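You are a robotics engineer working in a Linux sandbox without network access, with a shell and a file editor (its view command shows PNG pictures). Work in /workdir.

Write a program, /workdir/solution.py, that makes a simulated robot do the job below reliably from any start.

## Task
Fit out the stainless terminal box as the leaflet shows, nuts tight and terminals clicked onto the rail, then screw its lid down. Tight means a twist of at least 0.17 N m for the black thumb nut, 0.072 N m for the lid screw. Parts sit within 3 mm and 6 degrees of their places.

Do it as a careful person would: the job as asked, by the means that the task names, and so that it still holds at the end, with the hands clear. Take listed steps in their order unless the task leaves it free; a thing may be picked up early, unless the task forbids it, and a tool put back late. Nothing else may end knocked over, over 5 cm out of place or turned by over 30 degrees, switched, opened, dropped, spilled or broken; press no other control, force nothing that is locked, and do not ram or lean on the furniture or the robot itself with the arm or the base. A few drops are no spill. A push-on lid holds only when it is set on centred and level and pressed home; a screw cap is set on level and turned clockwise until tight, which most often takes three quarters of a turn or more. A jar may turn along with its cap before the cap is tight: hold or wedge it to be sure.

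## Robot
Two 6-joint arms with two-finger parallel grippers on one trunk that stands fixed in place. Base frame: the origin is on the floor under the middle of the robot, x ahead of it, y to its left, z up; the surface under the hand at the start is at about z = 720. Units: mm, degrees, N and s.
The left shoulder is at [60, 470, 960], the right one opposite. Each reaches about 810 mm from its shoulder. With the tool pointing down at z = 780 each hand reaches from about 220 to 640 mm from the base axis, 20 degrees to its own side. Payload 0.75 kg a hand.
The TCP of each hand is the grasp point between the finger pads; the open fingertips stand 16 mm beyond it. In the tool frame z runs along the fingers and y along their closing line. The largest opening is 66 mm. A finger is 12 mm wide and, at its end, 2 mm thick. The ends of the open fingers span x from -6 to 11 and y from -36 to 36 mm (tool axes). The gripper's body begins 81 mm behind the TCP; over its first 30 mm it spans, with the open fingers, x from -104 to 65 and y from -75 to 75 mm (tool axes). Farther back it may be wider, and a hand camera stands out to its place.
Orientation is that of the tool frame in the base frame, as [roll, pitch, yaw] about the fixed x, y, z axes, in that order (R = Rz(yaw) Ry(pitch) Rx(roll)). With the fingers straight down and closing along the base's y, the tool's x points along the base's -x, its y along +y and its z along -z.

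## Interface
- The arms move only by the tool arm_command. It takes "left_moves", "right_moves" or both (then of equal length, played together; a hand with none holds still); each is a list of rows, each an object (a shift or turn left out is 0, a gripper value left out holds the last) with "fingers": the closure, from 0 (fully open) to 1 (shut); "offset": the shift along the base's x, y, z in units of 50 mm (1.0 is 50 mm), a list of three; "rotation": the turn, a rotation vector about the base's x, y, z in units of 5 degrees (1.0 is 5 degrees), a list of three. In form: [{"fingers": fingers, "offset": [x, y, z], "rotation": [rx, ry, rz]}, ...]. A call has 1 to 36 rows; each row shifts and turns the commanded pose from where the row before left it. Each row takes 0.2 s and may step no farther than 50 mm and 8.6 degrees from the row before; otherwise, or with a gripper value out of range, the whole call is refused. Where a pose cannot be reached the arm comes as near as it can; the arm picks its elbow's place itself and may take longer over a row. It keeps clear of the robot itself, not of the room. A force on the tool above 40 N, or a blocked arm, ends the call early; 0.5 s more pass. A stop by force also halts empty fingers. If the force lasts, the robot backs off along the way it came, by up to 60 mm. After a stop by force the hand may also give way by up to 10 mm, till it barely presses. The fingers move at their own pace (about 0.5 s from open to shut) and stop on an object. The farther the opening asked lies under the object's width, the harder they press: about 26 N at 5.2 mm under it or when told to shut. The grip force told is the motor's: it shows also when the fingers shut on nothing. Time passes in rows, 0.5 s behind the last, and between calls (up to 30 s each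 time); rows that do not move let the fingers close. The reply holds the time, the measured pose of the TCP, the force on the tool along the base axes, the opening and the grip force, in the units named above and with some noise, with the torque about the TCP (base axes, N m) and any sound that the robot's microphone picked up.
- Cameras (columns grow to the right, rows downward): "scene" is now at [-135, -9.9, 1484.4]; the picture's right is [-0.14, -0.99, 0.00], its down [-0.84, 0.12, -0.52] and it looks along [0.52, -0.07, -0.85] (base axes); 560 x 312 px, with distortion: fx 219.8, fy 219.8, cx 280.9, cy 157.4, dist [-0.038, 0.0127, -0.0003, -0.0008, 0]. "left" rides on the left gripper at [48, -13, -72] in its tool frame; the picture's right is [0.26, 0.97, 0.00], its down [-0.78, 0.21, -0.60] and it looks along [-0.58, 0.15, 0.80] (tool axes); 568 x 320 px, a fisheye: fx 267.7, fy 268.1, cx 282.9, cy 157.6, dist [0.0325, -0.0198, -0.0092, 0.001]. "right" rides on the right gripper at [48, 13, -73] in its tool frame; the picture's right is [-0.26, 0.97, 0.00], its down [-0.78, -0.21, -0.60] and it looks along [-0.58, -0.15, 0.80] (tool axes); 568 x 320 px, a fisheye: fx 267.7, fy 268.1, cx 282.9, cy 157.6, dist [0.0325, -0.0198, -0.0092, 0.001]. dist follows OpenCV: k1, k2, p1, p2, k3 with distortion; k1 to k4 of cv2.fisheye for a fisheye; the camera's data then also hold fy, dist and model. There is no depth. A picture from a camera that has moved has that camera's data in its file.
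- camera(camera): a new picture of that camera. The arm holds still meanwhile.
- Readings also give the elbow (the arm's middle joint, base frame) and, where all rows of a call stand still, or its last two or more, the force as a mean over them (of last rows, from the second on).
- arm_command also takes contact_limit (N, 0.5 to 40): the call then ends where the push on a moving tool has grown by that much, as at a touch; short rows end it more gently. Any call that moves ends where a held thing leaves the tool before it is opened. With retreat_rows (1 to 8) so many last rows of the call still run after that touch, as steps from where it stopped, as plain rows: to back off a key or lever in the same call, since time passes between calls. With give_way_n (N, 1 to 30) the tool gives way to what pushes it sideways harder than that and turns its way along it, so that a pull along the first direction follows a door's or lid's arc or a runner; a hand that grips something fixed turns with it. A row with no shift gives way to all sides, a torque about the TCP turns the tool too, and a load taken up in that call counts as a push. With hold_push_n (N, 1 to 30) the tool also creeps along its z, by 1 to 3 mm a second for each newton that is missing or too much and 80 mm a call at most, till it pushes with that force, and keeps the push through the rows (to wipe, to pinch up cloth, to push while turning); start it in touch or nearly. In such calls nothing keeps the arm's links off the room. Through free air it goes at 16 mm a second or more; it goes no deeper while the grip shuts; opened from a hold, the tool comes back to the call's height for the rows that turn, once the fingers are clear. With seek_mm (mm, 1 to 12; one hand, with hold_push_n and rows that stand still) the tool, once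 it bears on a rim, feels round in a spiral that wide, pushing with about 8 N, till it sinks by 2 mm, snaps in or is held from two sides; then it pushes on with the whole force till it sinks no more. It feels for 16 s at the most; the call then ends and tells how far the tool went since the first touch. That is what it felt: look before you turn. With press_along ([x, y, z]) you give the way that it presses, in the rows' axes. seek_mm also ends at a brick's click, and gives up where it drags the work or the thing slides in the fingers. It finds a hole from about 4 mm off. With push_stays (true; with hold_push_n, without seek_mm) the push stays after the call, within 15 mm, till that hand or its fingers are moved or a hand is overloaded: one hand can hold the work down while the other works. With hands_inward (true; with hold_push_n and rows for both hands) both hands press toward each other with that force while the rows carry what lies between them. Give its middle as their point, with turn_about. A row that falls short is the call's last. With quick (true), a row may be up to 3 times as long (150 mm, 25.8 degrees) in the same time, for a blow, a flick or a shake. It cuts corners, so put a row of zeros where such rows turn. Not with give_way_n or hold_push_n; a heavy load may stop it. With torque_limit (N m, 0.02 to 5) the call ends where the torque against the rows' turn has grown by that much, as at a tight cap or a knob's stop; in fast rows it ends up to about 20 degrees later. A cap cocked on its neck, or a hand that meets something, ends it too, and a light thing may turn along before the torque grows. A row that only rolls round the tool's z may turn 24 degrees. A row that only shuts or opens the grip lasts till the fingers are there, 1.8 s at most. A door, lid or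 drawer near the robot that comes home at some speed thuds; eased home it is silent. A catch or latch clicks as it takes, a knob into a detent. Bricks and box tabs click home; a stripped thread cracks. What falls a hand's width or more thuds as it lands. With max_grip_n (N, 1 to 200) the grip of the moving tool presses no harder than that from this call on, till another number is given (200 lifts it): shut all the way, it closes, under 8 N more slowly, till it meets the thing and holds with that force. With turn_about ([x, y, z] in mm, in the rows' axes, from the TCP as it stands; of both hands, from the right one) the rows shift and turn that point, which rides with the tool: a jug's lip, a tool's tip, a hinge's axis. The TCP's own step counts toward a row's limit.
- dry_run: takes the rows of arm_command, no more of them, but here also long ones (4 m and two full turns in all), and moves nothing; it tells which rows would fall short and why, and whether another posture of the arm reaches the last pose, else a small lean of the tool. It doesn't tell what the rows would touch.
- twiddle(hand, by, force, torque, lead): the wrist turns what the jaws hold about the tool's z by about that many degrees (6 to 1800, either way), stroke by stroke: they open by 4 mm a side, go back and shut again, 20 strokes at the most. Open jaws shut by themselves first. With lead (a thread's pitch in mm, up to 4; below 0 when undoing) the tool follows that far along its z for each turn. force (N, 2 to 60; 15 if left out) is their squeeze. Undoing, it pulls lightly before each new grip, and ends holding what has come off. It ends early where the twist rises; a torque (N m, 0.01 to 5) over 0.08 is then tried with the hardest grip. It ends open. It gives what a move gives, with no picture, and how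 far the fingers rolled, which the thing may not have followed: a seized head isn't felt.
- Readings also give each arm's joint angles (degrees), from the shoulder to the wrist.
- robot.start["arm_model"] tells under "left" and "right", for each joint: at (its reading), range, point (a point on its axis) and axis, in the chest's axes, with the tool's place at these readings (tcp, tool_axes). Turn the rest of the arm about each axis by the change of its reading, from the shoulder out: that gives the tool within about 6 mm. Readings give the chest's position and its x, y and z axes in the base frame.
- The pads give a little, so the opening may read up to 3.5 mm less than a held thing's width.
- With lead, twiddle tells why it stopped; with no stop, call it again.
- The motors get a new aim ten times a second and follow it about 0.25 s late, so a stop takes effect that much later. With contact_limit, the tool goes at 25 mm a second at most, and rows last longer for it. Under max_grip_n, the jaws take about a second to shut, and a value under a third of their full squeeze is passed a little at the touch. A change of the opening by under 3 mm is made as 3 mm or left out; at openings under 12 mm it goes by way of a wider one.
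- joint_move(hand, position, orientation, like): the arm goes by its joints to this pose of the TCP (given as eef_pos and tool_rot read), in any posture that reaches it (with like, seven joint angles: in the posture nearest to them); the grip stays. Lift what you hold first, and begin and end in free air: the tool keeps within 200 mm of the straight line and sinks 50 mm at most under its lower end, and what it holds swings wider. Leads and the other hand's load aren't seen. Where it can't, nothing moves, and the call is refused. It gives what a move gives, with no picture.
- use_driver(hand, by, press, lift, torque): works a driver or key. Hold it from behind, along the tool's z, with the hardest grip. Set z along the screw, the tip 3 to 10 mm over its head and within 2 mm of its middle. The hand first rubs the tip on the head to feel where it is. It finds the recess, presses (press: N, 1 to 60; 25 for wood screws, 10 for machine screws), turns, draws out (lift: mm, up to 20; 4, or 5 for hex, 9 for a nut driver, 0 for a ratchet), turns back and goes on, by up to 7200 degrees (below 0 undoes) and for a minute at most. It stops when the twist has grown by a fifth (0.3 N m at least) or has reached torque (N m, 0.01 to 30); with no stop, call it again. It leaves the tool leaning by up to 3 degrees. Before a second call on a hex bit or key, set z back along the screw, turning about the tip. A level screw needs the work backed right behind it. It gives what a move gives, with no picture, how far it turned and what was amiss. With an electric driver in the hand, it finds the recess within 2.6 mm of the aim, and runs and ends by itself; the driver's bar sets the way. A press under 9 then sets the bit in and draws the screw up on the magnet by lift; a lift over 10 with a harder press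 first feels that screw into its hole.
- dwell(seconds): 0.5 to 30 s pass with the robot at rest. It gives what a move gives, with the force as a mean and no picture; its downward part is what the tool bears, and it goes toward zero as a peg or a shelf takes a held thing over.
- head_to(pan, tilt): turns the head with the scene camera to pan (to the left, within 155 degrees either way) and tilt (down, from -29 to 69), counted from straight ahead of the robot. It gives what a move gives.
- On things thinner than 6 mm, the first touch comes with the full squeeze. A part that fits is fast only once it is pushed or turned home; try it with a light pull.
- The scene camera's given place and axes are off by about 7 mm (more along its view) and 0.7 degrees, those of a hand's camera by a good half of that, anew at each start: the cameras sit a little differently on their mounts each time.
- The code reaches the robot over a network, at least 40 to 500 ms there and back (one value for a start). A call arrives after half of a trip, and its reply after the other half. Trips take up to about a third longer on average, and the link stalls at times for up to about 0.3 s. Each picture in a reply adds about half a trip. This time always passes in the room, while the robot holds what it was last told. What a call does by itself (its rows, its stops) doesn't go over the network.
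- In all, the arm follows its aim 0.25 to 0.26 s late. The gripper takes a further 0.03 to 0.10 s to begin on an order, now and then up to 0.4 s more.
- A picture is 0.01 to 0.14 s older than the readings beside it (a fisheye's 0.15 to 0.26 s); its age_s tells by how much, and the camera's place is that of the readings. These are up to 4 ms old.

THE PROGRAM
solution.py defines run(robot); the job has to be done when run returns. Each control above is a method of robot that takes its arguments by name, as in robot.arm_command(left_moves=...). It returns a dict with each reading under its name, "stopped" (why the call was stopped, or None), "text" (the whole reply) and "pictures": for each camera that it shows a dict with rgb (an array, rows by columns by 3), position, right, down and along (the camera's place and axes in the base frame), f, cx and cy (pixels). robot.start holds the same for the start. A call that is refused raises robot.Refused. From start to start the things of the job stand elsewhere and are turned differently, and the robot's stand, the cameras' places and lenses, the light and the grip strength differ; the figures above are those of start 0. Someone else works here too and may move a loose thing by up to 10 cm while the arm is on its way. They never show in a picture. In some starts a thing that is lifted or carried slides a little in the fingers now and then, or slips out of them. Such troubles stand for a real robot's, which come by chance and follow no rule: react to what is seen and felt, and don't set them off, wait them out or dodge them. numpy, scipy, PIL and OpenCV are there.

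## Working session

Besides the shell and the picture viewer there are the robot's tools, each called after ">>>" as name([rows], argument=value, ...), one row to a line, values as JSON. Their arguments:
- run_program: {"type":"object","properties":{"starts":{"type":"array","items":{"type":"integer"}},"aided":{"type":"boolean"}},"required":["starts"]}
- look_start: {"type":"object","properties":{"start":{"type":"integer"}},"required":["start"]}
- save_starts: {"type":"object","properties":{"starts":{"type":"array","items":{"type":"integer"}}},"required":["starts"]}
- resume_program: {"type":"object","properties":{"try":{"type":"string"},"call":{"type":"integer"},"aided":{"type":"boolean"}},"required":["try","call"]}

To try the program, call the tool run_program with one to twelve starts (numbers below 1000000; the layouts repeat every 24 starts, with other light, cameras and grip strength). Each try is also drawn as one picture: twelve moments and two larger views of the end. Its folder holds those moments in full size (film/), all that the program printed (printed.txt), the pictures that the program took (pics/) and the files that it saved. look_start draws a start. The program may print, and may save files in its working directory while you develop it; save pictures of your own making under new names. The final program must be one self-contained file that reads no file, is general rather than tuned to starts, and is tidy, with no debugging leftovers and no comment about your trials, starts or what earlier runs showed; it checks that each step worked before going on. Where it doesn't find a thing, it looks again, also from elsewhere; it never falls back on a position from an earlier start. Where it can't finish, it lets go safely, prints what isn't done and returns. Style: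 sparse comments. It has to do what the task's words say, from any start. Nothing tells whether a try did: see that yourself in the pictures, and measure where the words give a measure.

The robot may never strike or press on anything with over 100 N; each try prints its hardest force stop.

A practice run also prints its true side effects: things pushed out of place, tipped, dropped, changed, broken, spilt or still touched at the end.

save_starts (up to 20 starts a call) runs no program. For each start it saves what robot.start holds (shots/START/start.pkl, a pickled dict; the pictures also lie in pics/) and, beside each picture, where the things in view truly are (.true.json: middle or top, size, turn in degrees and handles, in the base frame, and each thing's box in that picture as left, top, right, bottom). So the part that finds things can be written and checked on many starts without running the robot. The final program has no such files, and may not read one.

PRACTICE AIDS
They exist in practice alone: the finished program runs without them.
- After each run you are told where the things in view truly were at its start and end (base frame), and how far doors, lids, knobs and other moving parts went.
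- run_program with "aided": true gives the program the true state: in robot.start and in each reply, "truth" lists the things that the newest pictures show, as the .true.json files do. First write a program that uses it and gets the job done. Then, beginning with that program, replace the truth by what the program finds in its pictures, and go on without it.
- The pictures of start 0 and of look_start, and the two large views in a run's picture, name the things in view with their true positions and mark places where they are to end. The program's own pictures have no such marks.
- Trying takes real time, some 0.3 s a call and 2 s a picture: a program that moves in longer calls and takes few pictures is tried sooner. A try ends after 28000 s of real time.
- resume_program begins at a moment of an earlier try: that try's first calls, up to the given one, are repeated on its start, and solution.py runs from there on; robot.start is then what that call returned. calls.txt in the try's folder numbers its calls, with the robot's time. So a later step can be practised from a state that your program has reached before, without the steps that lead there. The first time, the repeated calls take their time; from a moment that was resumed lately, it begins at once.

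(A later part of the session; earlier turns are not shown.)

```bash
cd /workdir && cat src/j_job.py; cat harness.py; cat exp5.py
```

```text
# ---------------------------------------------------------------- fitting the parts

class Seat:
    """Where a part belongs in a frame; it is let go at `release` and first meets its mate `entry` above that."""

    def __init__(self, frame, local, entry, clear, release=np.eye(4)):
        self.frame, self.local, self.entry, self.clear, self.release = frame, local, entry, clear, release

    def pose(self):
        return self.frame.pose() @ self.local @ self.release


class Job(Handler):
    def aim(self, arm, seat, height=0.0, aside=np.zeros(6)):
        return nudge(shift(z=height) @ seat.pose() @ arm.twin, aside) @ inv(arm.held.local)

    def height(self, thing, seat):
        return thing.pose()[2, 3] - seat.pose()[2, 3]

    def offer(self, choices, seat, spare=11):
        """Brings a part to just above where it meets its mate."""
        twins = choices[0].kind.twins
        move = self.fetch(choices, lambda: [seat.pose() @ twin for twin in twins], spare)
        arm = move.arm
        arm.twin, arm.sounds = twins[move.place], ""
        if arm.held.kind is SCREW:
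            self.gauge(arm)
        self.go(arm, arm.solve(self.aim(arm, seat, seat.clear)))
        self.recheck(arm, self.box)
        return arm

    def steer(self, arm, seat, height, aside=np.zeros(6), across=0.7, **options):
        thing = arm.held
        angle = np.clip(40 / thing.model.radius, 0.35, 2.0)
        return arm.settle(self.aim(arm, seat, height, aside), across, 2.0, (max(angle, 1), max(angle, 1), angle), thing.local[:3, 3], **options)

    def line_up(self, arm, seat, aside=np.zeros(6)):
        arm.line(self.aim(arm, seat, seat.entry + 6, aside), 10, learn=True)
        self.steer(arm, seat, seat.entry + 5, aside, 1.5, tries=2)
        self.recheck(arm, self.box)
        self.steer(arm, seat, seat.entry + 4, aside, learn=False)

    def wiggle(self, arm, seat, radius, press, turns=3, aside=np.zeros(6)):
        """Presses lightly and circles, so that a part on the rim of its hole drops in."""
        thing = arm.held
        height, f = self.height(thing, seat), np.linspace(0, 1, 8 * turns + 1)[1:]
        r, a = radius * np.minimum(1.2 * f, 9 - 9 * f), 2 * np.pi * turns * f
        yaw = np.degrees(r / thing.model.radius) * np.sin(1.6 * a) * (thing.model.radius > 40)
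        path = [self.aim(arm, seat, height, d + aside) for d in np.c_[r * np.cos(a), r * np.sin(a), np.zeros((len(f), 3)), yaw]]
        arm.follow(arm.solve(np.array(path)), push=-press * EZ)

    def lower(self, arm, seat, to, step=6, aside=np.zeros(6), pushes=(0, 1.2, 2.5)):
        """Goes down by steps, pushing a little where it sticks, and tells whether the part got so far."""
        thing, stuck = arm.held, 0
        for _ in range(20):
            before = self.height(thing, seat)
            if before < to + 0.7 or stuck == len(pushes):
                break
            goal = max(to - 1.5, before - step)
            q = arm.toward(self.aim(arm, seat, goal, aside), thing.local[:3, 3], np.array([0.7, 0.7, 1, 1, 1, 0.5]))
            arm.follow(np.linspace(arm.q, q, 3)[1:], push=np.outer((0.5, 1), -pushes[stuck] * EZ))
            stuck = stuck + 1 if before - self.height(thing, seat) < 0.25 * (before - goal) else 0
        return self.height(thing, seat) < to + 0.7

    def work_down(self, arm, seat, to, radii, aside=np.zeros(6), slack=0.7):
        """Lowers the held part, with a wiggle wherever it is held up."""
        for radius in (*radii, None):
            self.lower(arm, seat, to, aside=aside)
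            if self.height(arm.held, seat) < to + slack or arm.snapped():
                return True
            if radius:
                self.wiggle(arm, seat, radius, 1.0 if arm.held.kind is SCREW else 2.0, 2 + (radius > 3), aside)
        return False

    def insert(self, arm, seat, to, slack=2.0, aside=np.zeros(6), radii=(2.5, 4.5), tries=3):
        """Gets the held part past the rim of its mate and down to a height."""
        for _ in range(tries):
            self.line_up(arm, seat, aside)
            if self.work_down(arm, seat, max(to, seat.entry - 3.5), radii, aside) and self.work_down(arm, seat, to, (1.5, 3), aside, slack):
                return
        raise Trouble(f"the {arm.held} does not go in")

    def press(self, arm, forces):
        """Presses the held part down ever harder until it snaps in."""
        q = arm.q
        for force in forces:
            arm.follow([q] * 3, 1, push=np.outer((force - 4, force - 2, force), -EZ))
            if arm.snapped():
                break
        arm.follow([arm.q] * 2, 1, push=np.outer((force / 2, 0.5), -EZ))

    def leave(self, arm, seat, opening, exact=0.7):
        thing = arm.held
        self.let_go(arm, seat.frame, opening)
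        thing.local = thing.local @ inv(arm.twin)
        thing.loosen(spread(1, 1, 20, 10, 10, 2))
        thing.pin(seat.local, exact, exact, 1.5, 1, 1, exact)
        thing.fitted = True
        self.back_off(arm, thing)
        return thing

    def check(self, arm, thing, seat):
        """Looks whether the part lies in its seat; if it lies elsewhere, it counts as loose again."""
        thing.loosen(spread(1, 1, 1.5, *[60 / thing.model.radius] * 3))
        taken = []
        while not self.look(arm, [self.box, thing]).get(thing) and len(taken) < 3:
            _, q, _ = self.vantage([arm], apply(thing.pose(), thing.model.corners), 300 + thing.model.radius, taken)
            self.go(arm, q)
            taken.append(q)
            thing.loosen(spread(1.5, 1.5, 2, *[100 / thing.model.radius] * 3))
        off = gap(thing.within(seat.frame), seat.local)
        if np.linalg.norm(off[:3]) > 3.5 or np.linalg.norm(off[3:]) > 6:
            thing.fitted = False
            raise Trouble(f"the {thing} does not lie in its place")

    def loose(self, things, colour=None):
        return [t for t in things if not t.fitted and colour in (None, t.colour)]

    def fit_plate(self):
        seat = Seat(self.box, shift(z=POST_TOP), 9, 60, shift(z=13) @ spin(x=5))
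        arm = self.offer([self.plate], seat, 5)
        self.insert(arm, seat, -3, 7)
        self.check(arm, self.leave(arm, seat, 17), seat)

    def fit_rail(self):
        seat = Seat(self.box, shift(z=PLATE_TOP), STUD_TOP - PLATE_TOP, 45)
        arm = self.offer([self.rail], seat)
        self.insert(arm, seat, 0)
        self.press(arm, (6, 10))
        self.check(arm, self.leave(arm, seat, 43), seat)

    def start_nut(self, stud):
        seat = Seat(self.box, shift(*stud, RAIL_FLOOR), STUD_TOP - RAIL_FLOOR - 6.5, 34, shift(z=6.5))
        arm = self.offer(self.loose(self.nuts), seat, 7)
        self.insert(arm, seat, 0, 3)
        self.leave(arm, seat, 31, 0.3)

    def fit_terminal(self, place):
        seat = Seat(self.box, shift(ROW_PITCH * (place - 4), 0, RAIL_TOP - 5), 5, 43)
        arm = self.offer(self.loose(self.terminals, ROW[place]), seat)
        aside = np.r_[4.5 * self.box.pose()[:3, 0], 0, 0, 0]
        self.steer(arm, seat, seat.clear - 4, aside, 1.5)
        self.insert(arm, seat, 0.5, 1.8, aside, (2, 3))
        for _ in range(4):
            self.steer(arm, seat, self.height(arm.held, seat), -0.1 * aside, 0.8, tries=2, learn=False, push=-EZ)
            self.recheck(arm, self.box)
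            off = gap(arm.held.within(self.box), seat.local @ arm.twin)
            if np.linalg.norm(off[:2]) < 1.8 or arm.snapped():
                break
        if np.linalg.norm(off[:2]) < 2.7 and not arm.snapped():
            self.press(arm, (10, 14, 18, 23))
        if not arm.snapped():
            raise Trouble(f"the {arm.held} does not click onto the rail")
        self.look(arm, [self.box, self.leave(arm, seat, 59)])

    def fit_entry(self, x):
        seat = Seat(self.box, shift(x, -76.25, NOTCH_FLOOR), BOX_TOP - NOTCH_FLOOR, 48)
        arm = self.offer(self.loose(self.entries), seat)
        self.insert(arm, seat, 0)
        self.press(arm, (8, 14))
        self.check(arm, self.leave(arm, seat, 38), seat)

    def fit_lid(self):
        seat = Seat(self.box, shift(z=LID_SEAT), 7.5, 30)
        arm = self.offer([self.lid], seat)
        self.insert(arm, seat, 0)
        self.press(arm, (6, 12))
        self.check(arm, self.leave(arm, seat, arm.grasp.opening), seat)

    def start_screw(self, hole):
        seat = Seat(self.lid, shift(*hole, LID_THICKNESS), 11.5, 26, shift(z=6))
        arm = self.offer(self.loose(self.screws), seat)
        self.insert(arm, seat, 0, 2.5, radii=(1.8, 3.5), tries=1)
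        if not self.recheck(arm, self.lid):
            raise Trouble(f"the {arm.held} has tipped over")
        self.leave(arm, seat, 15, 0.3)

    def fastener(self, frame, local):
        """The nut or screw that was put at this place, if any."""
        place = (frame.pose() @ local)[:3, 3]
        return next((t for t in self.nuts + self.screws if t.fitted and np.linalg.norm(t.pose()[:3, 3] - place) < 20), None)

    def stroke(self, arm, path, bear, twist):
        """Grips, turns and lets go; tells whether the fingers held something, and whether it resisted with the twist."""
        opening, tight = arm.opening, False
        try:
            if twist:
                arm.follow(path[[0] * bear + [0]], 1, push=-1.5 * EZ, jaws=(bear, 0))
                arm.follow(path[1:], push=-1.5 * EZ, torque_limit=twist)
            else:
                arm.follow(np.r_[path[[0] * bear], path[1:]], push=-1.5 * EZ, jaws=(bear, 0))
        except Trouble as trouble:
            if not twist or "torque" not in str(trouble):
                raise
            tight = True
        gripped = arm.width > 0.8 * (opening - 7)
        if tight:
            arm.jaws(opening)
            arm.anchor()
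        back = np.r_[[arm.q], path[np.abs(path - arm.q).sum(1).argmin()::-1]]
        arm.follow(back, 1, push=0.7 * EZ * (bear > 0), learn=not bear, jaws=(1, opening))
        return gripped, tight and gripped

    def screw_down(self, frame, local, grasps, turns, twist, bear):
        """Turns a nut or screw clockwise, stroke by stroke, until it resists with this much twist."""
        thing = self.fastener(frame, local)
        terrain, opening = self.terrain(thing), grasps[0].width + 7
        cost, arm, grasp, first, last = best_stroke(terrain, self.arms, frame.pose() @ local, grasps, opening)
        if not np.isfinite(cost):
            raise Trouble(f"no room to turn the {thing}")
        span = first - last

        def tools():
            return np.array([frame.pose() @ local @ spin(z=a) @ grasp.tool for a in np.linspace(first, last, int(span / 7.6) + 2)])

        arm.opening = opening
        self.go(arm, self.hover(terrain, arm, tools()[0], 30))
        self.look(arm, [self.box, frame])
        arm.line(shift(z=5) @ tools()[0], learn=True)
        stops = misses = 0
        while stops < len(twist) and misses < 4 and thing.turned * (1 - 6 / span) < 360 * (turns + 3):
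            arm.settle(shift(z=bear / 2) @ tools()[0], 1.6, 1.5, 2.5, tries=3, learn=not bear)
            gripped, tight = self.stroke(arm, arm.solve(tools()), bear, twist[stops] * (thing.turned + span > 360 * turns))
            thing.turned, stops, misses = thing.turned + span * gripped, stops + tight, misses + (not gripped)
            if not gripped:
                self.look(arm, [self.box, frame])
        self.back_off(arm, thing, 35)
        if misses == 4 and not thing.turned:
            thing.forget()
        if misses == 4:
            raise Trouble(f"the fingers do not get hold of the {thing}")
        if not stops:
            print(f"A {thing} is turned in as far as the fingers can, but its twist was not felt.")

    def tighten_nut(self, stud):
        if not self.fastener(self.box, shift(*stud, RAIL_FLOOR)):
            self.start_nut(stud)
        self.screw_down(self.box, shift(*stud, RAIL_FLOOR), NUT_TURNING, 5.8, (0.15, 0.2, 0.3, 0.4), 0)

    def tighten_screw(self, hole):
        if not self.fastener(self.lid, shift(*hole, LID_THICKNESS)):
            self.start_screw(hole)
        self.screw_down(self.lid, shift(*hole, LID_THICKNESS), SCREW_TURNING, 3.3, (0.05, 0.08, 0.12, 0.16), 3)

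    def survey(self):
        self.begin()
        self.search(lambda: all(t.parent for t in self.parts), 380)

    def steps(self):
        yield "finding the parts", self.survey
        yield "the mounting plate", self.fit_plate
        yield "the rail", self.fit_rail
        for n, stud in enumerate(STUDS, 1):
            yield f"thumb nut {n}", partial(self.tighten_nut, stud)
        for n, colour in enumerate(ROW):
            yield f"terminal {n + 1} ({colour})", partial(self.fit_terminal, n)
        for n, x in enumerate(NOTCHES, 1):
            yield f"cable entry {n}", partial(self.fit_entry, x)
        yield "the lid", self.fit_lid
        for n, hole in enumerate(LID_HOLES, 1):
            yield f"lid screw {n}", partial(self.start_screw, hole)
        for n, hole in enumerate(LID_HOLES, 1):
            yield f"tightening lid screw {n}", partial(self.tighten_screw, hole)

    def attempt(self, step, tries=6):
        """Does a step, beginning anew after each trouble; tells whether it got done."""
        for _ in range(tries):
            try:
                if self.box.parent:
                    self.recover()
                step()
                return True
            except (Trouble, self.robot.Refused, ValueError) as trouble:
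                print(trouble)
        return False

    def work(self):
        steps = list(self.steps())
        while steps and self.attempt(steps[0][1]):
            steps.pop(0)
        if self.box.parent and not self.attempt(self.park, 3):
            for arm in self.arms:
                arm.jaws(66)
        print("Not done: " + ", ".join(name for name, _ in steps) if steps else "The box is fitted out and closed.")


def run(robot):
    Job(robot).work()
"""Development only: logging, overlays, saved states, watchdog."""
import os,sys,time,threading,pickle,io,traceback
import numpy as np, cv2
import job, dev
from job import *
T0=time.time(); LOG=None; R=None
def say(*a):
    LOG.write(f"{R.n} {R.t:.0f} "+' '.join(str(x) for x in a)+'\n'); LOG.flush()
def f1(v,n=1): return '['+' '.join(f'{x:.{n}f}' for x in np.ravel(v))+']'
class Spy:
    def __init__(s,robot,n=0): s.r=robot; s.start=robot.start; s.Refused=robot.Refused; s.n=n; s.t=0; s.rec=[]; s.pics=0; s.side=None
    def __getattr__(s,name):
        fn=getattr(s.r,name)
        def call(**k):
            if time.time()-T0>s.limit: raise SystemExit('time limit')
            s.n+=1
            try: o=fn(**k)
            except s.Refused as e: say('REFUSED',name,str(e)[:200]); raise
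            s.t=o.get('time',s.t); s.pics+=name=='camera'
            if name=='camera' and o.get('truth'):
                tr=o['truth']['things'] if isinstance(o['truth'],dict) else o['truth']
                tr=[u for u in tr if u['foot_top_z'][0]>721 and 'driver' not in u['name']]
                if tr: say('  TRUE',' | '.join(f"{u['name'][-9:]} {f1(u['centre'],0)} y{u['yaw']:.0f} t{u['tilt']}" for u in tr))
            if name!='camera':
                t=o.get('text','')
                extra=[l for l in t.split('\n') if l and not any(l.startswith(p) for p in ('time','left_','right_','chest','head','left joints','right joints')) and 'joints allow' not in l and 'stops so far' not in l]
                if extra or o.get('stopped'): say('  TEXT',name,o.get('stopped'),' / '.join(extra)[:400])
            return o
        return call
SHARED={id(v):k for k,v in vars(job).items() if isinstance(v,Kind)}
SHARED.update({id(v.model):k+'.model' for k,v in vars(job).items() if isinstance(v,Kind)})
def dumps(b):
    f=io.BytesIO(); p=pickle.Pickler(f); p.persistent_id=lambda o:'robot' if o is b.robot else 'none' if o is getattr(b,'view',0) else SHARED.get(id(o)); 
    for v in b.lenses.values():
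        for k in ('grid','blind'): v.__dict__.pop(k,None)
        v.image=v.rgb=v.source=None
    p.dump(b); return f.getvalue()
def loads(data,robot):
    u=pickle.Unpickler(io.BytesIO(data)); u.persistent_load=lambda k:robot if k=='robot' else None if k=='none' else eval(k,vars(job)); return u.load()
def save(b,tag=''):
    open(f'state_{R.n}.pkl','wb').write(dumps(b)); say('STATE',R.n,tag)
def wrap_method(cls,name,after=None,before=None):
    fn=getattr(cls,name)
    def w(self,*a,**k):
        if before: before(self,*a,**k)
        try: r=fn(self,*a,**k)
        except Trouble as e:
            if not getattr(e,'told',0): say('TROUBLE in',name,':',e); e.told=1
            raise
        if after: after(r,self,*a,**k)
        return r
    setattr(cls,name,w)
def lean(T): return f'{np.degrees(np.arcsin(T[2,0])):.0f}'
DUMPS=[0]
def install():
    study=Bench.study
    def st(b,view,first=(),find=False,strict=False):
        t=time.process_time(); data=dumps(b); was={id(u) for u in b.known()}; dev.tracks()
        r=study(b,view,first,find,strict)
        new=[f'+{u}{f1(u.middle(),0)}' for u in b.known() if id(u) not in was]+[f'-{u}' for u in b.things if id(u) in was and u.parent is None]
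        h=view.arm.held
        say(f'  look {view.arm.side[0]} {time.process_time()-t:.1f}s',dev.tracks()[:200],*new,('inhand '+f1(gap(h.local,inv(view.arm.grasp.tool)))) if h else '')
        cv2.imwrite(f'ov/{R.n:04d}.jpg',dev.draw(view,b),[cv2.IMWRITE_JPEG_QUALITY,80])
        if (ALL or not all(r.get(u) for u in first) or any(x[0]=='-' for x in new)) and DUMPS[0]<(400 if ALL else 40):
            DUMPS[0]+=1; pickle.dump((data,view.arm.side,view.source,[b.things.index(u) for u in first],find,strict),open(f'ov/{R.n:04d}.pkl','wb'))
        return r
    Bench.study=st
    init=View.__init__
    def vi(s,picture,*a,**k): init(s,picture,*a,**k); s.source=picture if s.rgb is not None and not isinstance(s,dict) else None
    View.__init__=vi
    send=Arm.send
    def sd(a,aims,*x,**k):
        q0=a.q
        try: send(a,aims,*x,**k)
        finally: R.rec.append((R.n,a.side,q0,np.array(aims[-1]),a.q,a.sag(a.q),a.lag.copy(),a.reply[a.side+'_ft_force'],a.reply[a.side+'_torque'],a.width,a.opening,a.load,len(aims)))
    Arm.send=sd
    wrap_method(Arm,'line',lambda r,a,T,*x,**k:say('   line',f1(gap(a.pose(),T))))
    wrap_method(Arm,'settle',lambda r,a,T,*x,**k:say('   settle',r,f1(gap(a.pose(),T))))
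    wrap_method(Arm,'jaws',lambda r,a,o,**k:say(f'   jaws {o:.1f} -> {a.width} {a.reply[a.side+"_grip_force"]}N'))
    wrap_method(Handler,'go',lambda r,b,a,q,*x,**k:say('  go',a.side[0],f1(q,0),f1(gap(a.pose(),a.poses(q)))))
    wrap_method(Handler,'pick',before=lambda b,t,m:say(f' PICK {t} {f1(t.middle(),0)} {m.arm.side} cost {m.cost:.1f} lean {lean(t.pose()@m.twin@m.grasp.approach)} w {m.grasp.width:.0f} final {m.final} square {m.grasp.square}'))
    wrap_method(Handler,'set_down',before=lambda b,a,p:say(f' SET {f1(p[:3,3],0)} lean {lean(p@a.grasp.tool)}'))
    wrap_method(Job,'lower',lambda r,b,a,s,to,*x,**k:say(f'  lower to {to:.1f}: {r} h {b.height(a.held,s):.1f}',f1(gap(a.held.pose(),s.pose()@a.twin))))
    wrap_method(Job,'wiggle',lambda r,b,a,s,*x,**k:say(f'  wiggle {x}: h {b.height(a.held,s):.1f}',f1(gap(a.held.pose(),s.pose()@a.twin))))
    for n in ('fetch','search','calibrate','locate','recover','lift_clear'): wrap_method(Handler,n)
    for n in ('insert',): wrap_method(Job,n)
    wrap_method(Job,'press',lambda r,b,a,f:say(f'  press {f}: {a.snapped()}'))
    wrap_method(Job,'check',lambda r,b,a,t,s:say(f'  CHECK {t}',f1(gap(t.within(s.frame),s.local))))
    for n in [n for n in vars(Job) if n.startswith(('fit_','start_','tighten_'))]:
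        wrap_method(Job,n,lambda r,b,*a,n=n:(say('DONE',n,*a,'lags',*[f1(u.lag[:,0],2) for u in b.arms]),save(b)),lambda b,*a,n=n:say('STEP',n,*a))
    bs=job.best_stroke
    def bs2(*a): r=bs(*a); say(f' STROKE {r[1].side} cost {r[0]:.1f} span {r[3]-r[4]} gcost {r[2].cost} lean {lean(r[2].tool)}'); return r
    job.best_stroke=bs2
    stroke=Job.stroke
    def st2(b,arm,path,bear,twist):
        n=len(R.rec); r=stroke(b,arm,path,bear,twist); u=[x for x in R.rec[n:] if x[10]==0][-1]; T=arm.poses(u[4])
        say(f'   stroke lim {twist:.2f} {r} tw {np.dot(u[8],T[:3,2]):.3f} Mz {u[8][2]:.3f} lag6 {(u[3]-u[4])[5]:.2f} w {u[9]} at {np.abs(path-u[4]).sum(1).argmin()}/{len(path)-1} low {corner(arm,T):.1f} back {corner(arm,arm.pose()):.1f}'); return r
    Job.stroke=st2
    wrap_method(Handler,'straddle',lambda r,b,a,s,g:say(f'  STRADDLE corner {corner(a,a.pose()):.1f} screw in tool',f1(gap(s.within(a.tool),inv(g.tool)))))
    wrap_method(Handler,'gauge',lambda r,b,a:say('  GAUGE',f1(gap(a.held.local,inv(a.grasp.tool))),f'like {b.likeness(b.view,a.held)} insert lean {np.degrees(np.arcsin(a.grasp.tool[2,0])):.0f}'))
    wrap_method(Handler,'drag',lambda r,b,t:say(f' DRAGGED {t} to',f1(t.last_seen,0)),lambda b,t:say(f' DRAG {t}',f1(t.middle(),0)))
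    wrap_method(Handler,'make_room',lambda r,b,t,*a:say(f' MAKE ROOM {t} {r}'))
    wrap_method(Job,'survey',lambda r,b:(say('missing',[str(u) for u in b.things if u.parent is None],dev.compare(b,dev.truth(START%24))),save(b,'surveyed')))
def corner(a,T): return apply(T,[(x,y*a.width/2,15.3) for x in (-1.2,8.9) for y in SIGNS])[:,2].min()-720
ALL=False
def main(robot,task,limit=1500,state=None,all_looks=False):
    global LOG,R,ALL,START
    ALL=all_looks
    t=threading.Timer(limit+200,lambda:os._exit(3)); t.daemon=True; t.start()
    os.makedirs('ov',exist_ok=True); LOG=open('log.txt','w'); R=Spy(robot,int(state.split('_')[-1][:-4]) if state else 0); R.limit=limit
    install(); n=int(os.getcwd().split('start')[-1].split('_')[0]); b=None; START=n
    try:
        b=loads(open('/workdir/runs/'+state,'rb').read(),R) if state else Job(R)
        task(b,n)
    except BaseException as e:
        say(traceback.format_exc()[-1500:]); print('ENDED:',repr(e)[:200])
        if b: save(b,'at the end')
    finally:
        t.cancel(); pickle.dump(R.rec,open('rec.pkl','wb')); print(f'calls {R.n} pics {R.pics} robot {R.t:.0f}s real {time.time()-T0:.0f}s cpu {time.process_time():.0f}s')
from harness import *
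def only_fetch(b,colour,near):
    c=[t for t in b.terminals if t.colour==colour]; far=[t for t in c if t.parent is not None and np.linalg.norm(t.middle()[:2]-near)<60]
    for t in c:
        if far and t not in far and t.parent is not None: t.fitted=True
    def step():
        say('STEP fetch',colour); T=b.box.pose()@shift(z=22)
        b.fetch(b.loose(c),lambda:[T@w for w in TERMINAL.twins]); say('DONE fetch',colour)
    b.attempt(step,3)
S=('the lid','screw')
PLAN={4:S,9:S,16:S,17:S,13:('plate','rail','nut'),21:('plate','rail','nut'),22:('plate','rail','nut')+S,14:('plate',)+S,0:('entry',)+S,7:S,10:S,1:('plate',)+S}
FETCH={7:[('blue',(595,-35)),('white',(601,99)),('green',(710,-400))],10:[('white',(596,-25))],1:[('white',(710,-394))]}
def task(b,n):
    b.attempt(b.survey,2)
    for f in FETCH.get(n,()): only_fetch(b,*f)
    for name,step in list(b.steps())[1:]:
        if any(p in name for p in PLAN[n]) and not b.attempt(step,3): say('GAVE UP',name); print('GAVE UP',name)
    say('ALL DONE')
```

```bash
cd /workdir && cat src/f_see.py; cat smoke.py; cat s1.py s3.py ed.py
```

```text
# ---------------------------------------------------------------- pictures

CHROMA = {"plain": (0.39, 0.0), "green": (-0.35, -0.6), "blue": (-0.1, 0.53), "red": (1.4, -0.07), "orange": (1.03, -0.9)}


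def smooth(image, sigma):
    return cv2.GaussianBlur(image.astype(np.float32), (0, 0), sigma)


def grow(mask, radius):
    return cv2.dilate(mask.astype(np.uint8), cv2.getStructuringElement(cv2.MORPH_ELLIPSE, (2 * radius + 1,) * 2)) > 0


class View:
    """A picture with the frame of its camera; screens are the (model, frame) pairs of the robot in it."""

    def __init__(self, picture, eye, screens=()):
        self.rgb, self.eye, self.screens = np.asarray(picture["rgb"]), eye, list(screens)
        self.f = np.array([picture["f"], picture.get("fy", picture["f"])])
        self.c = np.array([picture["cx"], picture["cy"]])
        self.fisheye = picture.get("model") == "fisheye"
        k = np.asarray(picture.get("dist", np.zeros(5)), float)
        self.bend = np.r_[(k[:4] if self.fisheye else k[[0, 1, 4]])[::-1], 1]
        self.size = np.array(self.rgb.shape[1::-1])
        self.image = smooth(self.rgb, 0.6)
        self.noise = 1.5 * np.median(np.linalg.norm(np.diff(self.image[::4], axis=1), axis=2))

    def pixels(self, Q):
        """Where points of the camera's frame fall."""
        r = np.hypot(Q[..., 0], Q[..., 1]) + 1e-9
        t = np.minimum(np.arctan2(r, Q[..., 2]), 1.25 if self.fisheye else 1.05)
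        t = t if self.fisheye else np.tan(t)
        return Q[..., :2] * (t * np.polyval(self.bend, t * t) / r)[..., None] * self.f + self.c

    def project(self, W):
        return self.pixels(apply(inv(self.eye.pose()), W))

    def rays(self, U):
        x = (U - self.c) / self.f
        t = d = np.linalg.norm(x, axis=-1, keepdims=True) + 1e-9
        for _ in range(5):
            t = d / np.polyval(self.bend, t * t)
        t = t if self.fisheye else np.arctan(t)
        return np.concatenate([np.sin(t) * x / d, np.cos(t)], -1) @ self.eye.pose()[:3, :3].T

    def on_level(self, U, z):
        eye, rays = self.eye.pose()[:3, 3], self.rays(U)
        return eye + rays * (z - eye[2]) / np.minimum(rays[..., 2:], -0.05)

    def inside(self, U, margin=3):
        ok = ((U > margin) & (U < self.size - 1 - margin)).all(-1)
        return ok & (np.linalg.norm((U - self.c) / self.f, axis=-1) < 1.02) if self.fisheye else ok

    def distance(self, point):
        return np.linalg.norm(point - self.eye.pose()[:3, 3])

    def faces(self, thing):
        Q = apply(inv(self.eye.pose()), thing.middle())
        reach = thing.model.radius / np.linalg.norm(Q)
        return reach > 0.7 or (Q[2] > 0 and self.inside(self.pixels(Q), -1.2 * reach * self.f[0]) if reach < 0.2
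                               else self.inside(self.project(apply(thing.pose(), thing.model.corners))).any())

    def silhouette(self, model, T, corner=(0, 0), size=None, zoom=1):
        mask = np.zeros((self.size if size is None else size)[::-1] * zoom, np.uint8)
        M = inv(self.eye.pose()) @ T
        for solid in model.solids:
            Q = apply(M, solid.points)
            if model.radius > 40:
                Q = ((Q[:, None] + Q) / 2).reshape(-1, 3)
            Q = Q[Q[:, 2] > 0]
            if len(Q) > 2:
                U = (self.pixels(Q) - corner + 0.5) * zoom - 0.5
                cv2.fillConvexPoly(mask, cv2.convexHull(np.round(U * 16).astype(np.int32)), 255, cv2.LINE_8, 4)
        return cv2.resize(mask, None, fx=1 / zoom, fy=1 / zoom, interpolation=cv2.INTER_AREA).astype(np.float32) / 255

    @cached_property
    def grid(self):
        return np.stack(np.meshgrid(*map(np.arange, self.size)), -1).astype(np.float32)

    @cached_property
    def blind(self):
        return grow(sum((self.silhouette(m, f.pose()) for m, f in self.screens), ~self.inside(self.grid, 0)) > 0, 3)

    @cached_property
    def tones(self):
        """Log red/green, blue/green and brightness against the mat nearby, and the mat itself."""
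        log = np.log(self.image + 4)
        tones = np.dstack([log[..., 0] - log[..., 1], log[..., 2] - log[..., 1], log[..., 1]])
        mat = (np.abs(tones[..., 0] + 0.44) < 0.24) & (np.abs(tones[..., 1] - 0.03) < 0.24) & (self.image[..., 1] > 45)
        mat = ~grow(~mat, 2)
        usual = np.median(tones[mat], axis=0) if mat.sum() > 200 else np.array([-0.41, 0.01, 4.9])
        small = cv2.resize(np.dstack([(tones - usual) * mat[..., None], mat]).astype(np.float32), None, fx=0.25, fy=0.25, interpolation=cv2.INTER_AREA)
        near = cv2.resize(smooth(small, 7), tuple(self.size))
        return (tones - usual - near[..., :3] / (near[..., 3:] + 0.02)).astype(np.float32), mat

    def evidence(self, colour):
        """How much each pixel looks like a part of this colour, from 0 to 1."""
        u, v, light = np.moveaxis(self.tones[0], 2, 0)
        a, b = CHROMA.get(colour, CHROMA["plain"])
        share, off = (u * a + v * b) / (a * a + b * b), np.abs(u * b - v * a) / np.hypot(a, b)
        if colour in CHROMA:
            off, share = off / np.maximum(share, 1), np.minimum(share, 1)
        found = np.clip(2.5 * share - (0.45 if colour == "steel" else 0.75), 0, 1) * (share < 2) * np.clip(2 - off / (0.11 + 0.14 * np.hypot(a, b)), 0, 1)
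        if colour in CHROMA:
            return cv2.morphologyEx(found.astype(np.float32), cv2.MORPH_CLOSE, cv2.getStructuringElement(cv2.MORPH_ELLIPSE, (11, 11)))
        return np.maximum(found, light < -1.2).astype(np.float32)

    @cached_property
    def edge_maps(self):
        """For eight directions of the normal: how clearly an edge runs through each pixel."""
        gx, gy = (cv2.Sobel(self.image, -1, *d) / 8 for d in ((1, 0), (0, 1)))
        xx, xy, yy = (gx * gx).sum(2), (gx * gy).sum(2), (gy * gy).sum(2)
        across = [np.sqrt(np.abs(xx * np.cos(a) ** 2 + xy * np.sin(2 * a) + yy * np.sin(a) ** 2)) for a in np.arange(8) * np.pi / 8]
        return np.array([np.maximum(across[i] - across[i - 4], 0) / (across[i] + 5 + self.noise) for i in range(8)], np.float32)

    def nearest_edges(self, U, normals, window):
        """Offset and strength of the likeliest edge along each normal."""
        s = np.arange(-np.ceil(window.max()) - 1, np.ceil(window.max()) + 1.1, 0.5)
        X = U[:, None] + s[:, None] * normals[:, None]
        along = normals[:, None, ::-1] * (1, -1)
        profile = sum(cv2.remap(self.image, (X + k * along).astype(np.float32), None, cv2.INTER_CUBIC, borderMode=cv2.BORDER_REPLICATE)
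                      for k in (-0.8, 0, 0.8)) / 3
        slope = np.linalg.norm(profile[:, 2:] - profile[:, :-2], axis=2)
        left, mid, right, s = slope[:, :-2], slope[:, 1:-1], slope[:, 2:], s[2:-2]
        score = np.minimum(mid, 20 + 0.1 * mid) * (mid >= left) * (mid > right) * np.exp(-(s / window[:, None]) ** 2) * (np.abs(s) <= window[:, None])
        at = np.arange(len(U)), score.argmax(1)
        fine = 0.25 * (left[at] - right[at]) / np.minimum(left[at] - 2 * mid[at] + right[at], -1e-6)
        return s[at[1]] + np.clip(fine, -0.3, 0.3), mid[at] * (score[at] > 0)


# ---------------------------------------------------------------- fitting a part's edges

def edge_points(view, model, T, screens, most=500):
    """Points of the model's edges that the camera sees, with their directions and outward senses."""
    eye = view.eye.pose()[:3, 3]
    I = inv(T)
    own = apply(I, eye)
    limb, axis = model.limbs(own)
    P, D = np.r_[model.P, limb], np.r_[model.T, axis]
    slack = np.r_[np.full(len(model.P), 0.25), np.full(len(limb), 3.0)]
    U, normals = view_normals(view, T, P, D)
    sight = P - own
    reach = np.linalg.norm(sight, axis=1)
    k = np.flatnonzero(view.inside(U) & (np.abs((sight * D).sum(1)) < 0.96 * reach))
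    k = k[model.entry(own, sight[k]) > 1 - slack[k] / reach[k]]
    k = k[np.unique(np.c_[U[k] // 2, np.arctan2(*normals[k].T) % np.pi * 2 // 1], axis=0, return_index=True)[1]]
    k = k[::len(k) // (2 * most) + 1]
    sides = [view.rays(U[k] + s * normals[k]) for s in (0.5, -0.5, 2.5, -2.5)]
    clear = np.ones(len(k), bool)
    for other, frame in screens:
        J = inv(frame.pose())
        for rays in sides[2:]:
            clear &= other.entry(apply(J, eye), rays @ J[:3, :3].T) > reach[k] - 1.5
    ahead, behind = (np.isfinite(model.entry(own, rays @ I[:3, :3].T)) for rays in sides[:2])
    outward = behind.astype(float) - ahead
    return P[k][clear], D[k][clear], outward[clear]


def view_normals(view, T, P, D):
    M = inv(view.eye.pose()) @ T
    U = view.pixels(apply(M, P))
    return U, unit(view.pixels(apply(M, P + 0.1 * D)) - U)[:, ::-1] * (-1, 1)


def pixel_jacobian(view, T, P):
    """Pixels per nudge of the part, for each point: n x 2 x 6."""
    W = apply(T, P)
    moved = view.project(W + 0.01 * np.eye(4, 3)[:, None])
    G = np.moveaxis(moved[:3] - moved[3], 0, 2) / 0.01
    return np.concatenate([G, np.radians(np.cross((W - T[:3, 3])[:, None], G))], 2)


def rough_fits(view, T, P, D, doubt, budget=12000, keep=3):
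    """The nudges, out of a grid over the doubt, that best lay the points on edges."""
    P, D = P[::len(P) // 110 + 1], D[::len(P) // 110 + 1]
    root = np.linalg.cholesky(doubt + 1e-9 * np.eye(6))
    _, size, modes = np.linalg.svd(pixel_jacobian(view, T, P).reshape(-1, 6) @ root / np.sqrt(len(P)), full_matrices=False)
    step = next(s for s in 1.5 * 1.15 ** np.arange(60) if np.prod(2 * (3.2 * size // s) + 1) < budget)
    counts = (3.2 * size // step).astype(int)
    grid = np.stack(np.meshgrid(*[np.arange(-n, n + 1) for n in counts], indexing="ij"), -1).reshape(-1, 6)
    weird = ((grid * step / size) ** 2).sum(1)
    grid, weird = grid[weird < 14], weird[weird < 14]
    nudges = (grid * step / size) @ modes @ root.T
    I = inv(view.eye.pose())
    R = I[:3, :3] @ Rotation.from_rotvec(nudges[:, 3:], degrees=True).as_matrix() @ T[:3, :3]
    U = view.pixels((P @ np.swapaxes(R, 1, 2) + apply(I, T[:3, 3] + nudges[:, :3])[:, None]).astype(np.float32))
    U = np.clip(U.round().astype(np.int32), 0, view.size - 1)
    normals = view_normals(view, T, P, D)[1]
    facing = np.round(np.arctan2(normals[:, 1], normals[:, 0]) * 8 / np.pi).astype(int) % 8
    maps = view.edge_maps
    if step > 2.2:
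        maps = np.array([cv2.dilate(m, np.ones((2 * int(step / 2.2) + 1,) * 2, np.uint8)) for m in maps])
    score = maps[facing, U[..., 1], U[..., 0]].mean(1) - 0.004 * weird
    found = []
    for _ in range(keep):
        best = score.argmax()
        if np.isfinite(score[best]):
            found.append(nudges[best])
            score[np.abs(grid - grid[best]).max(1) < 2] = -np.inf
    return found, step


class Fit:
    """A pose of a model laid on the edges of a picture, starting from T nudged by d."""

    def __init__(self, view, T, points, doubt, d=np.zeros(6), first=3.0):
        P, D, outward = points
        prior = np.zeros((7, 7))
        prior[:6, :6], prior[6, 6] = np.linalg.inv(doubt + 1e-6 * np.eye(6)), 1 / 0.2 ** 2
        x = np.r_[d, 0.0]
        for window in [w for w in (7.0, 4.5, 3.0, 2.0) if w < first * 1.3] + [1.5, 1.5]:
            now = nudge(T, x[:6])
            U, normals = view_normals(view, now, P, D)
            offset, strength = view.nearest_edges(U, normals, np.full(len(P), window))
            J = np.c_[np.einsum("ni,nij->nj", normals, pixel_jacobian(view, now, P)), outward]
            seen = offset + J[:, :6] @ x[:6]
            trust = np.clip((strength - 1 - view.noise) / 16, 0, 1)
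            for _ in range(3):
                miss = seen - J @ x
                weight = trust / (1 + (miss / (0.25 * window)) ** 2) / (0.35 * window) ** 2
                information, pull = J.T @ (J * weight[:, None]), J.T @ (weight * seen)
                x = np.linalg.solve(information + prior, pull)
        good = np.clip(3 * trust, 0, 1) * (np.abs(seen - J @ x) < 0.7)
        self.quality = np.average(good, weights=0.4 + np.abs(outward))
        self.d, self.pose, self.oddness = x[:6], nudge(T, x[:6]), x @ prior @ x
        share = information[:6, 6] / (information[6, 6] + prior[6, 6])
        self.information = information[:6, :6] - np.outer(share, information[6, :6]) + 1e-6 * np.eye(6)
        self.z = np.linalg.solve(self.information, pull[:6] - share * pull[6])


def track(view, frame, model, screens, least=0.5, search=True, budget=12000, keep=3):
    """Corrects the belief by the model's edges and tells how well they fit; None where too little is in sight."""
    T, H = frame.pose(), frame.against(view.eye)
    doubt = H @ frame.belief.P @ H.T
    points = edge_points(view, model, T, screens)
    if len(points[0]) < 16:
        return None
    J = pixel_jacobian(view, T, points[0])
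    blur = np.sqrt(np.einsum("nij,jk,nik->", J, doubt, J) / len(J))
    if blur < 1.0 or not search:
        fits = [Fit(view, T, points, doubt, first=min(3.0, 1.2 + 2 * blur))]
    else:
        nudges, step = rough_fits(view, T, *points[:2], doubt, budget, keep)
        fits = []
        for d in nudges:
            points = edge_points(view, model, nudge(T, d), screens) if blur > 2.5 else points
            if len(points[0]) >= 16:
                fits.append(Fit(view, T, points, doubt, d, step))
    fit = max(fits, key=lambda f: f.quality - 0.004 * f.oddness, default=None)
    if fit is None or fit.quality < least or fit.oddness > 30 + 200 * max(0, fit.quality - 0.65):
        return False
    sight = apply(T, model.middle) - view.eye.pose()[:3, 3]
    far = np.linalg.norm(sight)
    noise = spread(0.05 + 0.0007 * far, 0.05 + 0.06 * far / model.radius)
    noise[:3, :3] += 0.003 ** 2 * np.outer(sight, sight)
    frame.belief.observe(H, np.linalg.solve(np.eye(6) + fit.information @ noise, fit.information), fit.z)
    return fit.quality


# ---------------------------------------------------------------- finding a part by its colour and outline

class Patch:
    """The evidence for one colour round a place in a picture."""

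    def __init__(self, view, evidence, hidden, centre, half):
        self.view, self.size, self.corner = view, np.array([2 * half + 1] * 2), np.round(centre).astype(int) - half
        move = np.array([[1, 0, -self.corner[0]], [0, 1, -self.corner[1]]], np.float32)
        self.open = cv2.warpAffine((~hidden).astype(np.float32), move, tuple(self.size))
        self.evidence = cv2.warpAffine(evidence, move, tuple(self.size)) * self.open

    def match(self, model, T, slide=0):
        """How well the silhouette fits, at the best of small shifts, and that shift."""
        shape = self.view.silhouette(model, T, self.corner + slide, self.size - 2 * slide, 3 if self.size[0] < 90 else 1)
        area = shape.sum() + 1e-6
        rim = grow(shape > 0.3, int(2 + np.sqrt(area) / 9)) - shape
        if slide:
            hit, spill, seen = (cv2.matchTemplate(a, b, cv2.TM_CCORR) for a, b in ((self.evidence, shape), (self.evidence, rim), (self.open, shape)))
        else:
            hit, spill, seen = (np.atleast_2d((a * b).sum()) for a, b in ((self.evidence, shape), (self.evidence, rim), (self.open, shape)))
        score = hit / (np.maximum(seen, 0.75 * area) + np.maximum(spill, 0) + 0.1 * (area - seen))
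        at = np.unravel_index(score.argmax(), score.shape)
        return score[at], np.array(at[::-1]) - slide


def recognise(view, kind, evidence, hidden, centre, area, level=TABLE):
    """Score and pose of the resting part that best explains the blob at a pixel."""
    model = kind.model
    span = model.radius * view.f[0] / view.distance(view.on_level(centre, level + model.middle[2])) * (1.15 if view.fisheye else 1.4)
    slide = int(3 + 0.35 * span)
    patch = Patch(view, evidence, hidden, centre, int(1.15 * span) + slide + 3)
    tried = []
    for n, rest in enumerate(kind.rests):
        z = level + apply(rest, model.middle)[2]
        place = view.on_level(centre, z)
        upright = abs(rest[2, 2]) > 0.99
        yaws = np.arange(0, 360 / len(kind.twins) if upright else 360, 12 if model.radius < 40 else 5)[:1 if upright and kind.twins is ANY_TURN else None]
        for yaw in yaws:
            T = shift(place[0], place[1], level) @ spin(z=yaw) @ rest
            if yaw == 0 and area < 0.3 * view.silhouette(model, T, patch.corner, patch.size).sum():
                break
            score, moved = patch.match(model, T, slide)
            tried.append((score - 0.04 * min(n, 1), shift(*view.on_level(centre + moved, z) - place) @ T))
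            if yaw == 60 and max(t[0] for t in tried[-6:]) < 0.35 and kind.model.radius < 40:
                break
    best = (0.0, None)
    for score, T in sorted(tried, key=lambda t: -t[0])[:4]:
        points = edge_points(view, model, T, view.screens)
        if score > 0.45 and len(points[0]) >= 12:
            fit = Fit(view, T, points, spread(4, 4, 0.3, 0.3, 0.3, 8))
            better = patch.match(model, fit.pose)[0]
            total = (0.6 * max(better, score - 0.03) + 0.4 * fit.quality) - 0.03 * (abs(abs(T[2, 2]) - abs(kind.rests[0][2, 2])) > 0.5)
            if fit.quality > 0.7 * kind.clarity:
                best = max(best, (total, fit.pose if better > score - 0.08 else T), key=lambda b: b[0])
    return best


def blobs(evidence, hidden, least):
    """Middle and area of each patch of evidence, the largest first."""
    mask = cv2.morphologyEx(((evidence > 0.5) & ~hidden).astype(np.uint8), cv2.MORPH_CLOSE, np.ones((3, 3), np.uint8))
    _, labels, stats, middles = cv2.connectedComponentsWithStats(mask)
    order = [i for i in np.argsort(-stats[:, 4]) if i and stats[i, 4] >= least]
    return [(middles[i], labels == i) for i in order[:25]]
# runs the whole flow on an ideal arm, without pictures
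from p1 import *
import collections
W=[None]
def send(a,aims,openings,**k):
    aims=np.array(aims)
    if not np.isfinite(aims).all(): raise Trouble('out of reach')
    a.rows(aims,openings); a.opening=openings[-1]; a.aim=aims[-1]; q=a.aim-a.sag(a.aim); q=a.aim-a.sag(q); d=q-a.q
    a.joints.set(a.q+np.sign(d)*np.maximum(np.abs(d)-a.lag[:,1],0)*(np.abs(d)>0)); a.width=max(a.opening,W[0] or 0) if a.opening==0 else a.opening
    if a.held is not None and a.held.kind is TERMINAL and B.pressing: a.sounds+='snap'
    if 'torque_limit' in k: raise Trouble('torque')
Arm.send=send; Arm.anchor=lambda a:setattr(a,'anchored',True); Arm.learn=lambda *a:None
class Dry(Job):
    pressing=False
    def look(s,arm,first=(),**k): return collections.defaultdict(lambda:True,{t:True for t in s.things})
    def pick(s,t,m): W[0]=m.grasp.width; Job.pick(s,t,m)
    def screw_down(s,f,l,g,*a): W[0]=g[0].width; Job.screw_down(s,f,l,g,1,*a[1:])
    def press(s,*a): s.pressing=True; Job.press(s,*a); s.pressing=False
    def survey(s): pass
    def drag(s,t):
        Job.drag(s,t); t.reset(s.world,shift(*(t.last_seen-apply(s.was,t.model.middle))[:2])@s.was,spread(0,0))
    def free_up(s,t,*a): s.was=t.pose(); Job.free_up(s,t,*a)
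    def check(s,*a): pass
    def set_down(s,a,p): t=a.held; Job.set_down(s,a,p)
for s in map(int,sys.argv[1:]):
    B=staged(s,Dry); B.robot.Refused=KeyError; t0=time.time(); x,y=BOXES[s]
    for t,(dx,dy,a) in zip(B.screws,((120,-240,10),(125,-290,100),(40,-230,200),(40,-300,300),(130,-200,50))): t.reset(B.world,shift(x+dx,y+dy,TABLE)@spin(z=a)@SCREW.rests[0],spread(0,0))
    for a in B.arms: a.joints.set(a.home.copy()); a.aim=a.q+a.sag(a.q)
    B.work(); print(s,time.time()-t0,flush=True)
from p1 import *
S=pickle.load(open('screws.pkl','rb'))
def closed(s,cls=Bench):
    b=staged(s,cls)
    for t in b.parts: t.forget(); t.last_seen=None
    b.lid.reset(b.box,shift(z=LID_SEAT),spread(0,0)); b.lid.fitted=True
    for t,T in zip(b.screws,S.get(s,[])): t.reset(b.world,SCREW.nearest_rest(b.box.pose()@T),spread(0,0))
    return b
if __name__=='__main__':
  for s in map(int,sys.argv[1:]):
    b=closed(s); t0=time.time(); out=[]
    for t in [t for t in b.screws if t.parent]:
        ter=Terrain([u for u in b.known() if u is not t],b.box); g=graspable(ter,b.arms,SCREW,t.pose())
        c=[plan(ter,b.arms,t,[b.lid.pose()@shift(*h,LID_THICKNESS+6)@w for w in ANY_TURN],11).cost for h in LID_HOLES] if np.isfinite(g) else []
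        out.append(f'{t.middle()[:2].round()} g{g:.0f} '+'/'.join(f'{x:.0f}' for x in c))
    print(s,f'{time.time()-t0:.0f}s',' | '.join(out),flush=True)
from s1 import *
HARD={2:[(587,-139),(193,-461)],3:[(369,-346),(483,-107)],4:[(393,-314)],6:[(626,68)],8:[(354,-149),(568,9)],9:[(203,-410),(627,-407)],10:[(482,-97)],11:[(602,91)],13:[(734,-407)],14:[(596,-122),(643,-286)],17:[(242,-394),(537,78)],21:[(639,-87)]}
def hard(s):
    b=closed(s)
    for t in b.screws:
        if t.parent and min(u.model.depth(apply(inv(u.pose()),t.middle()[None]))[0] for u in b.fixtures)<12: t.forget()
    for p in HARD[s]: yield b,min((t for t in b.screws if t.parent),key=lambda t:np.linalg.norm(t.middle()[:2]-p))
if __name__=='__main__':
  rnd=np.random.default_rng(0); n=60000
  for s in HARD:
    for b,t in hard(s):
        ter=Terrain([u for u in b.known() if u is not t],b.box); head=apply(t.pose(),(0,0,2))*(1,1,0)+TABLE*EZ
        yaw,roll,lean=(rnd.uniform(-1,1,(n,3))*(180,50,58)).T; R=downward(yaw,roll,lean); txt=''
        skew=np.degrees(np.arcsin(np.abs(unit(R[:,:,1]*(1,1,0))@t.pose()[:3,2])))
        op=2*np.maximum(7.5,np.minimum(7*np.tan(np.radians(skew))+2/np.cos(np.radians(skew)),20)+3)
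        for mode in ('pinch','shut'):
            o=op if mode=='pinch' else 0*op
            T=tools_at(head+np.outer((o/2+1)*np.abs(R[:,2,1])+.3,EZ),R,TIP-5*np.outer(np.sign(R[:,2,0]),EX))
            c=np.min([ter.rate(a,T,o,roll=1) for a in b.arms],0); ok=np.isfinite(c); r=np.degrees(np.arcsin(np.abs(R[:,2,1])))
            if ok.any():
                i=np.where(ok,r+skew/4*(mode=='pinch')+np.abs(lean)/6,np.inf).argmin(); txt+=f' | {mode} n{ok.sum()} minroll {r[ok].min():.0f} best r{r[i]:.0f} skew{skew[i]:.0f} lean{lean[i]:.0f} c{c[i]:.0f}'
            else: txt+=f' | {mode} NONE'
        print(s,t.middle()[:2].round(),txt,flush=True)
def sub(f,*pairs):
    f='/workdir/'+f; s=open(f).read()
    for a,b in zip(pairs[::2],pairs[1::2]):
        assert s.count(a)==1,(f,s.count(a),a); s=s.replace(a,b)
    open(f,'w').write(s)
def cut(f,a,b,new):
    f='/workdir/'+f; s=open(f).read(); assert s.count(a)==1,(f,s.count(a),a); i=s.index(a); j=s.index(b,i+1) if b else len(s)
    open(f,'w').write(s[:i]+new+s[j:])
```

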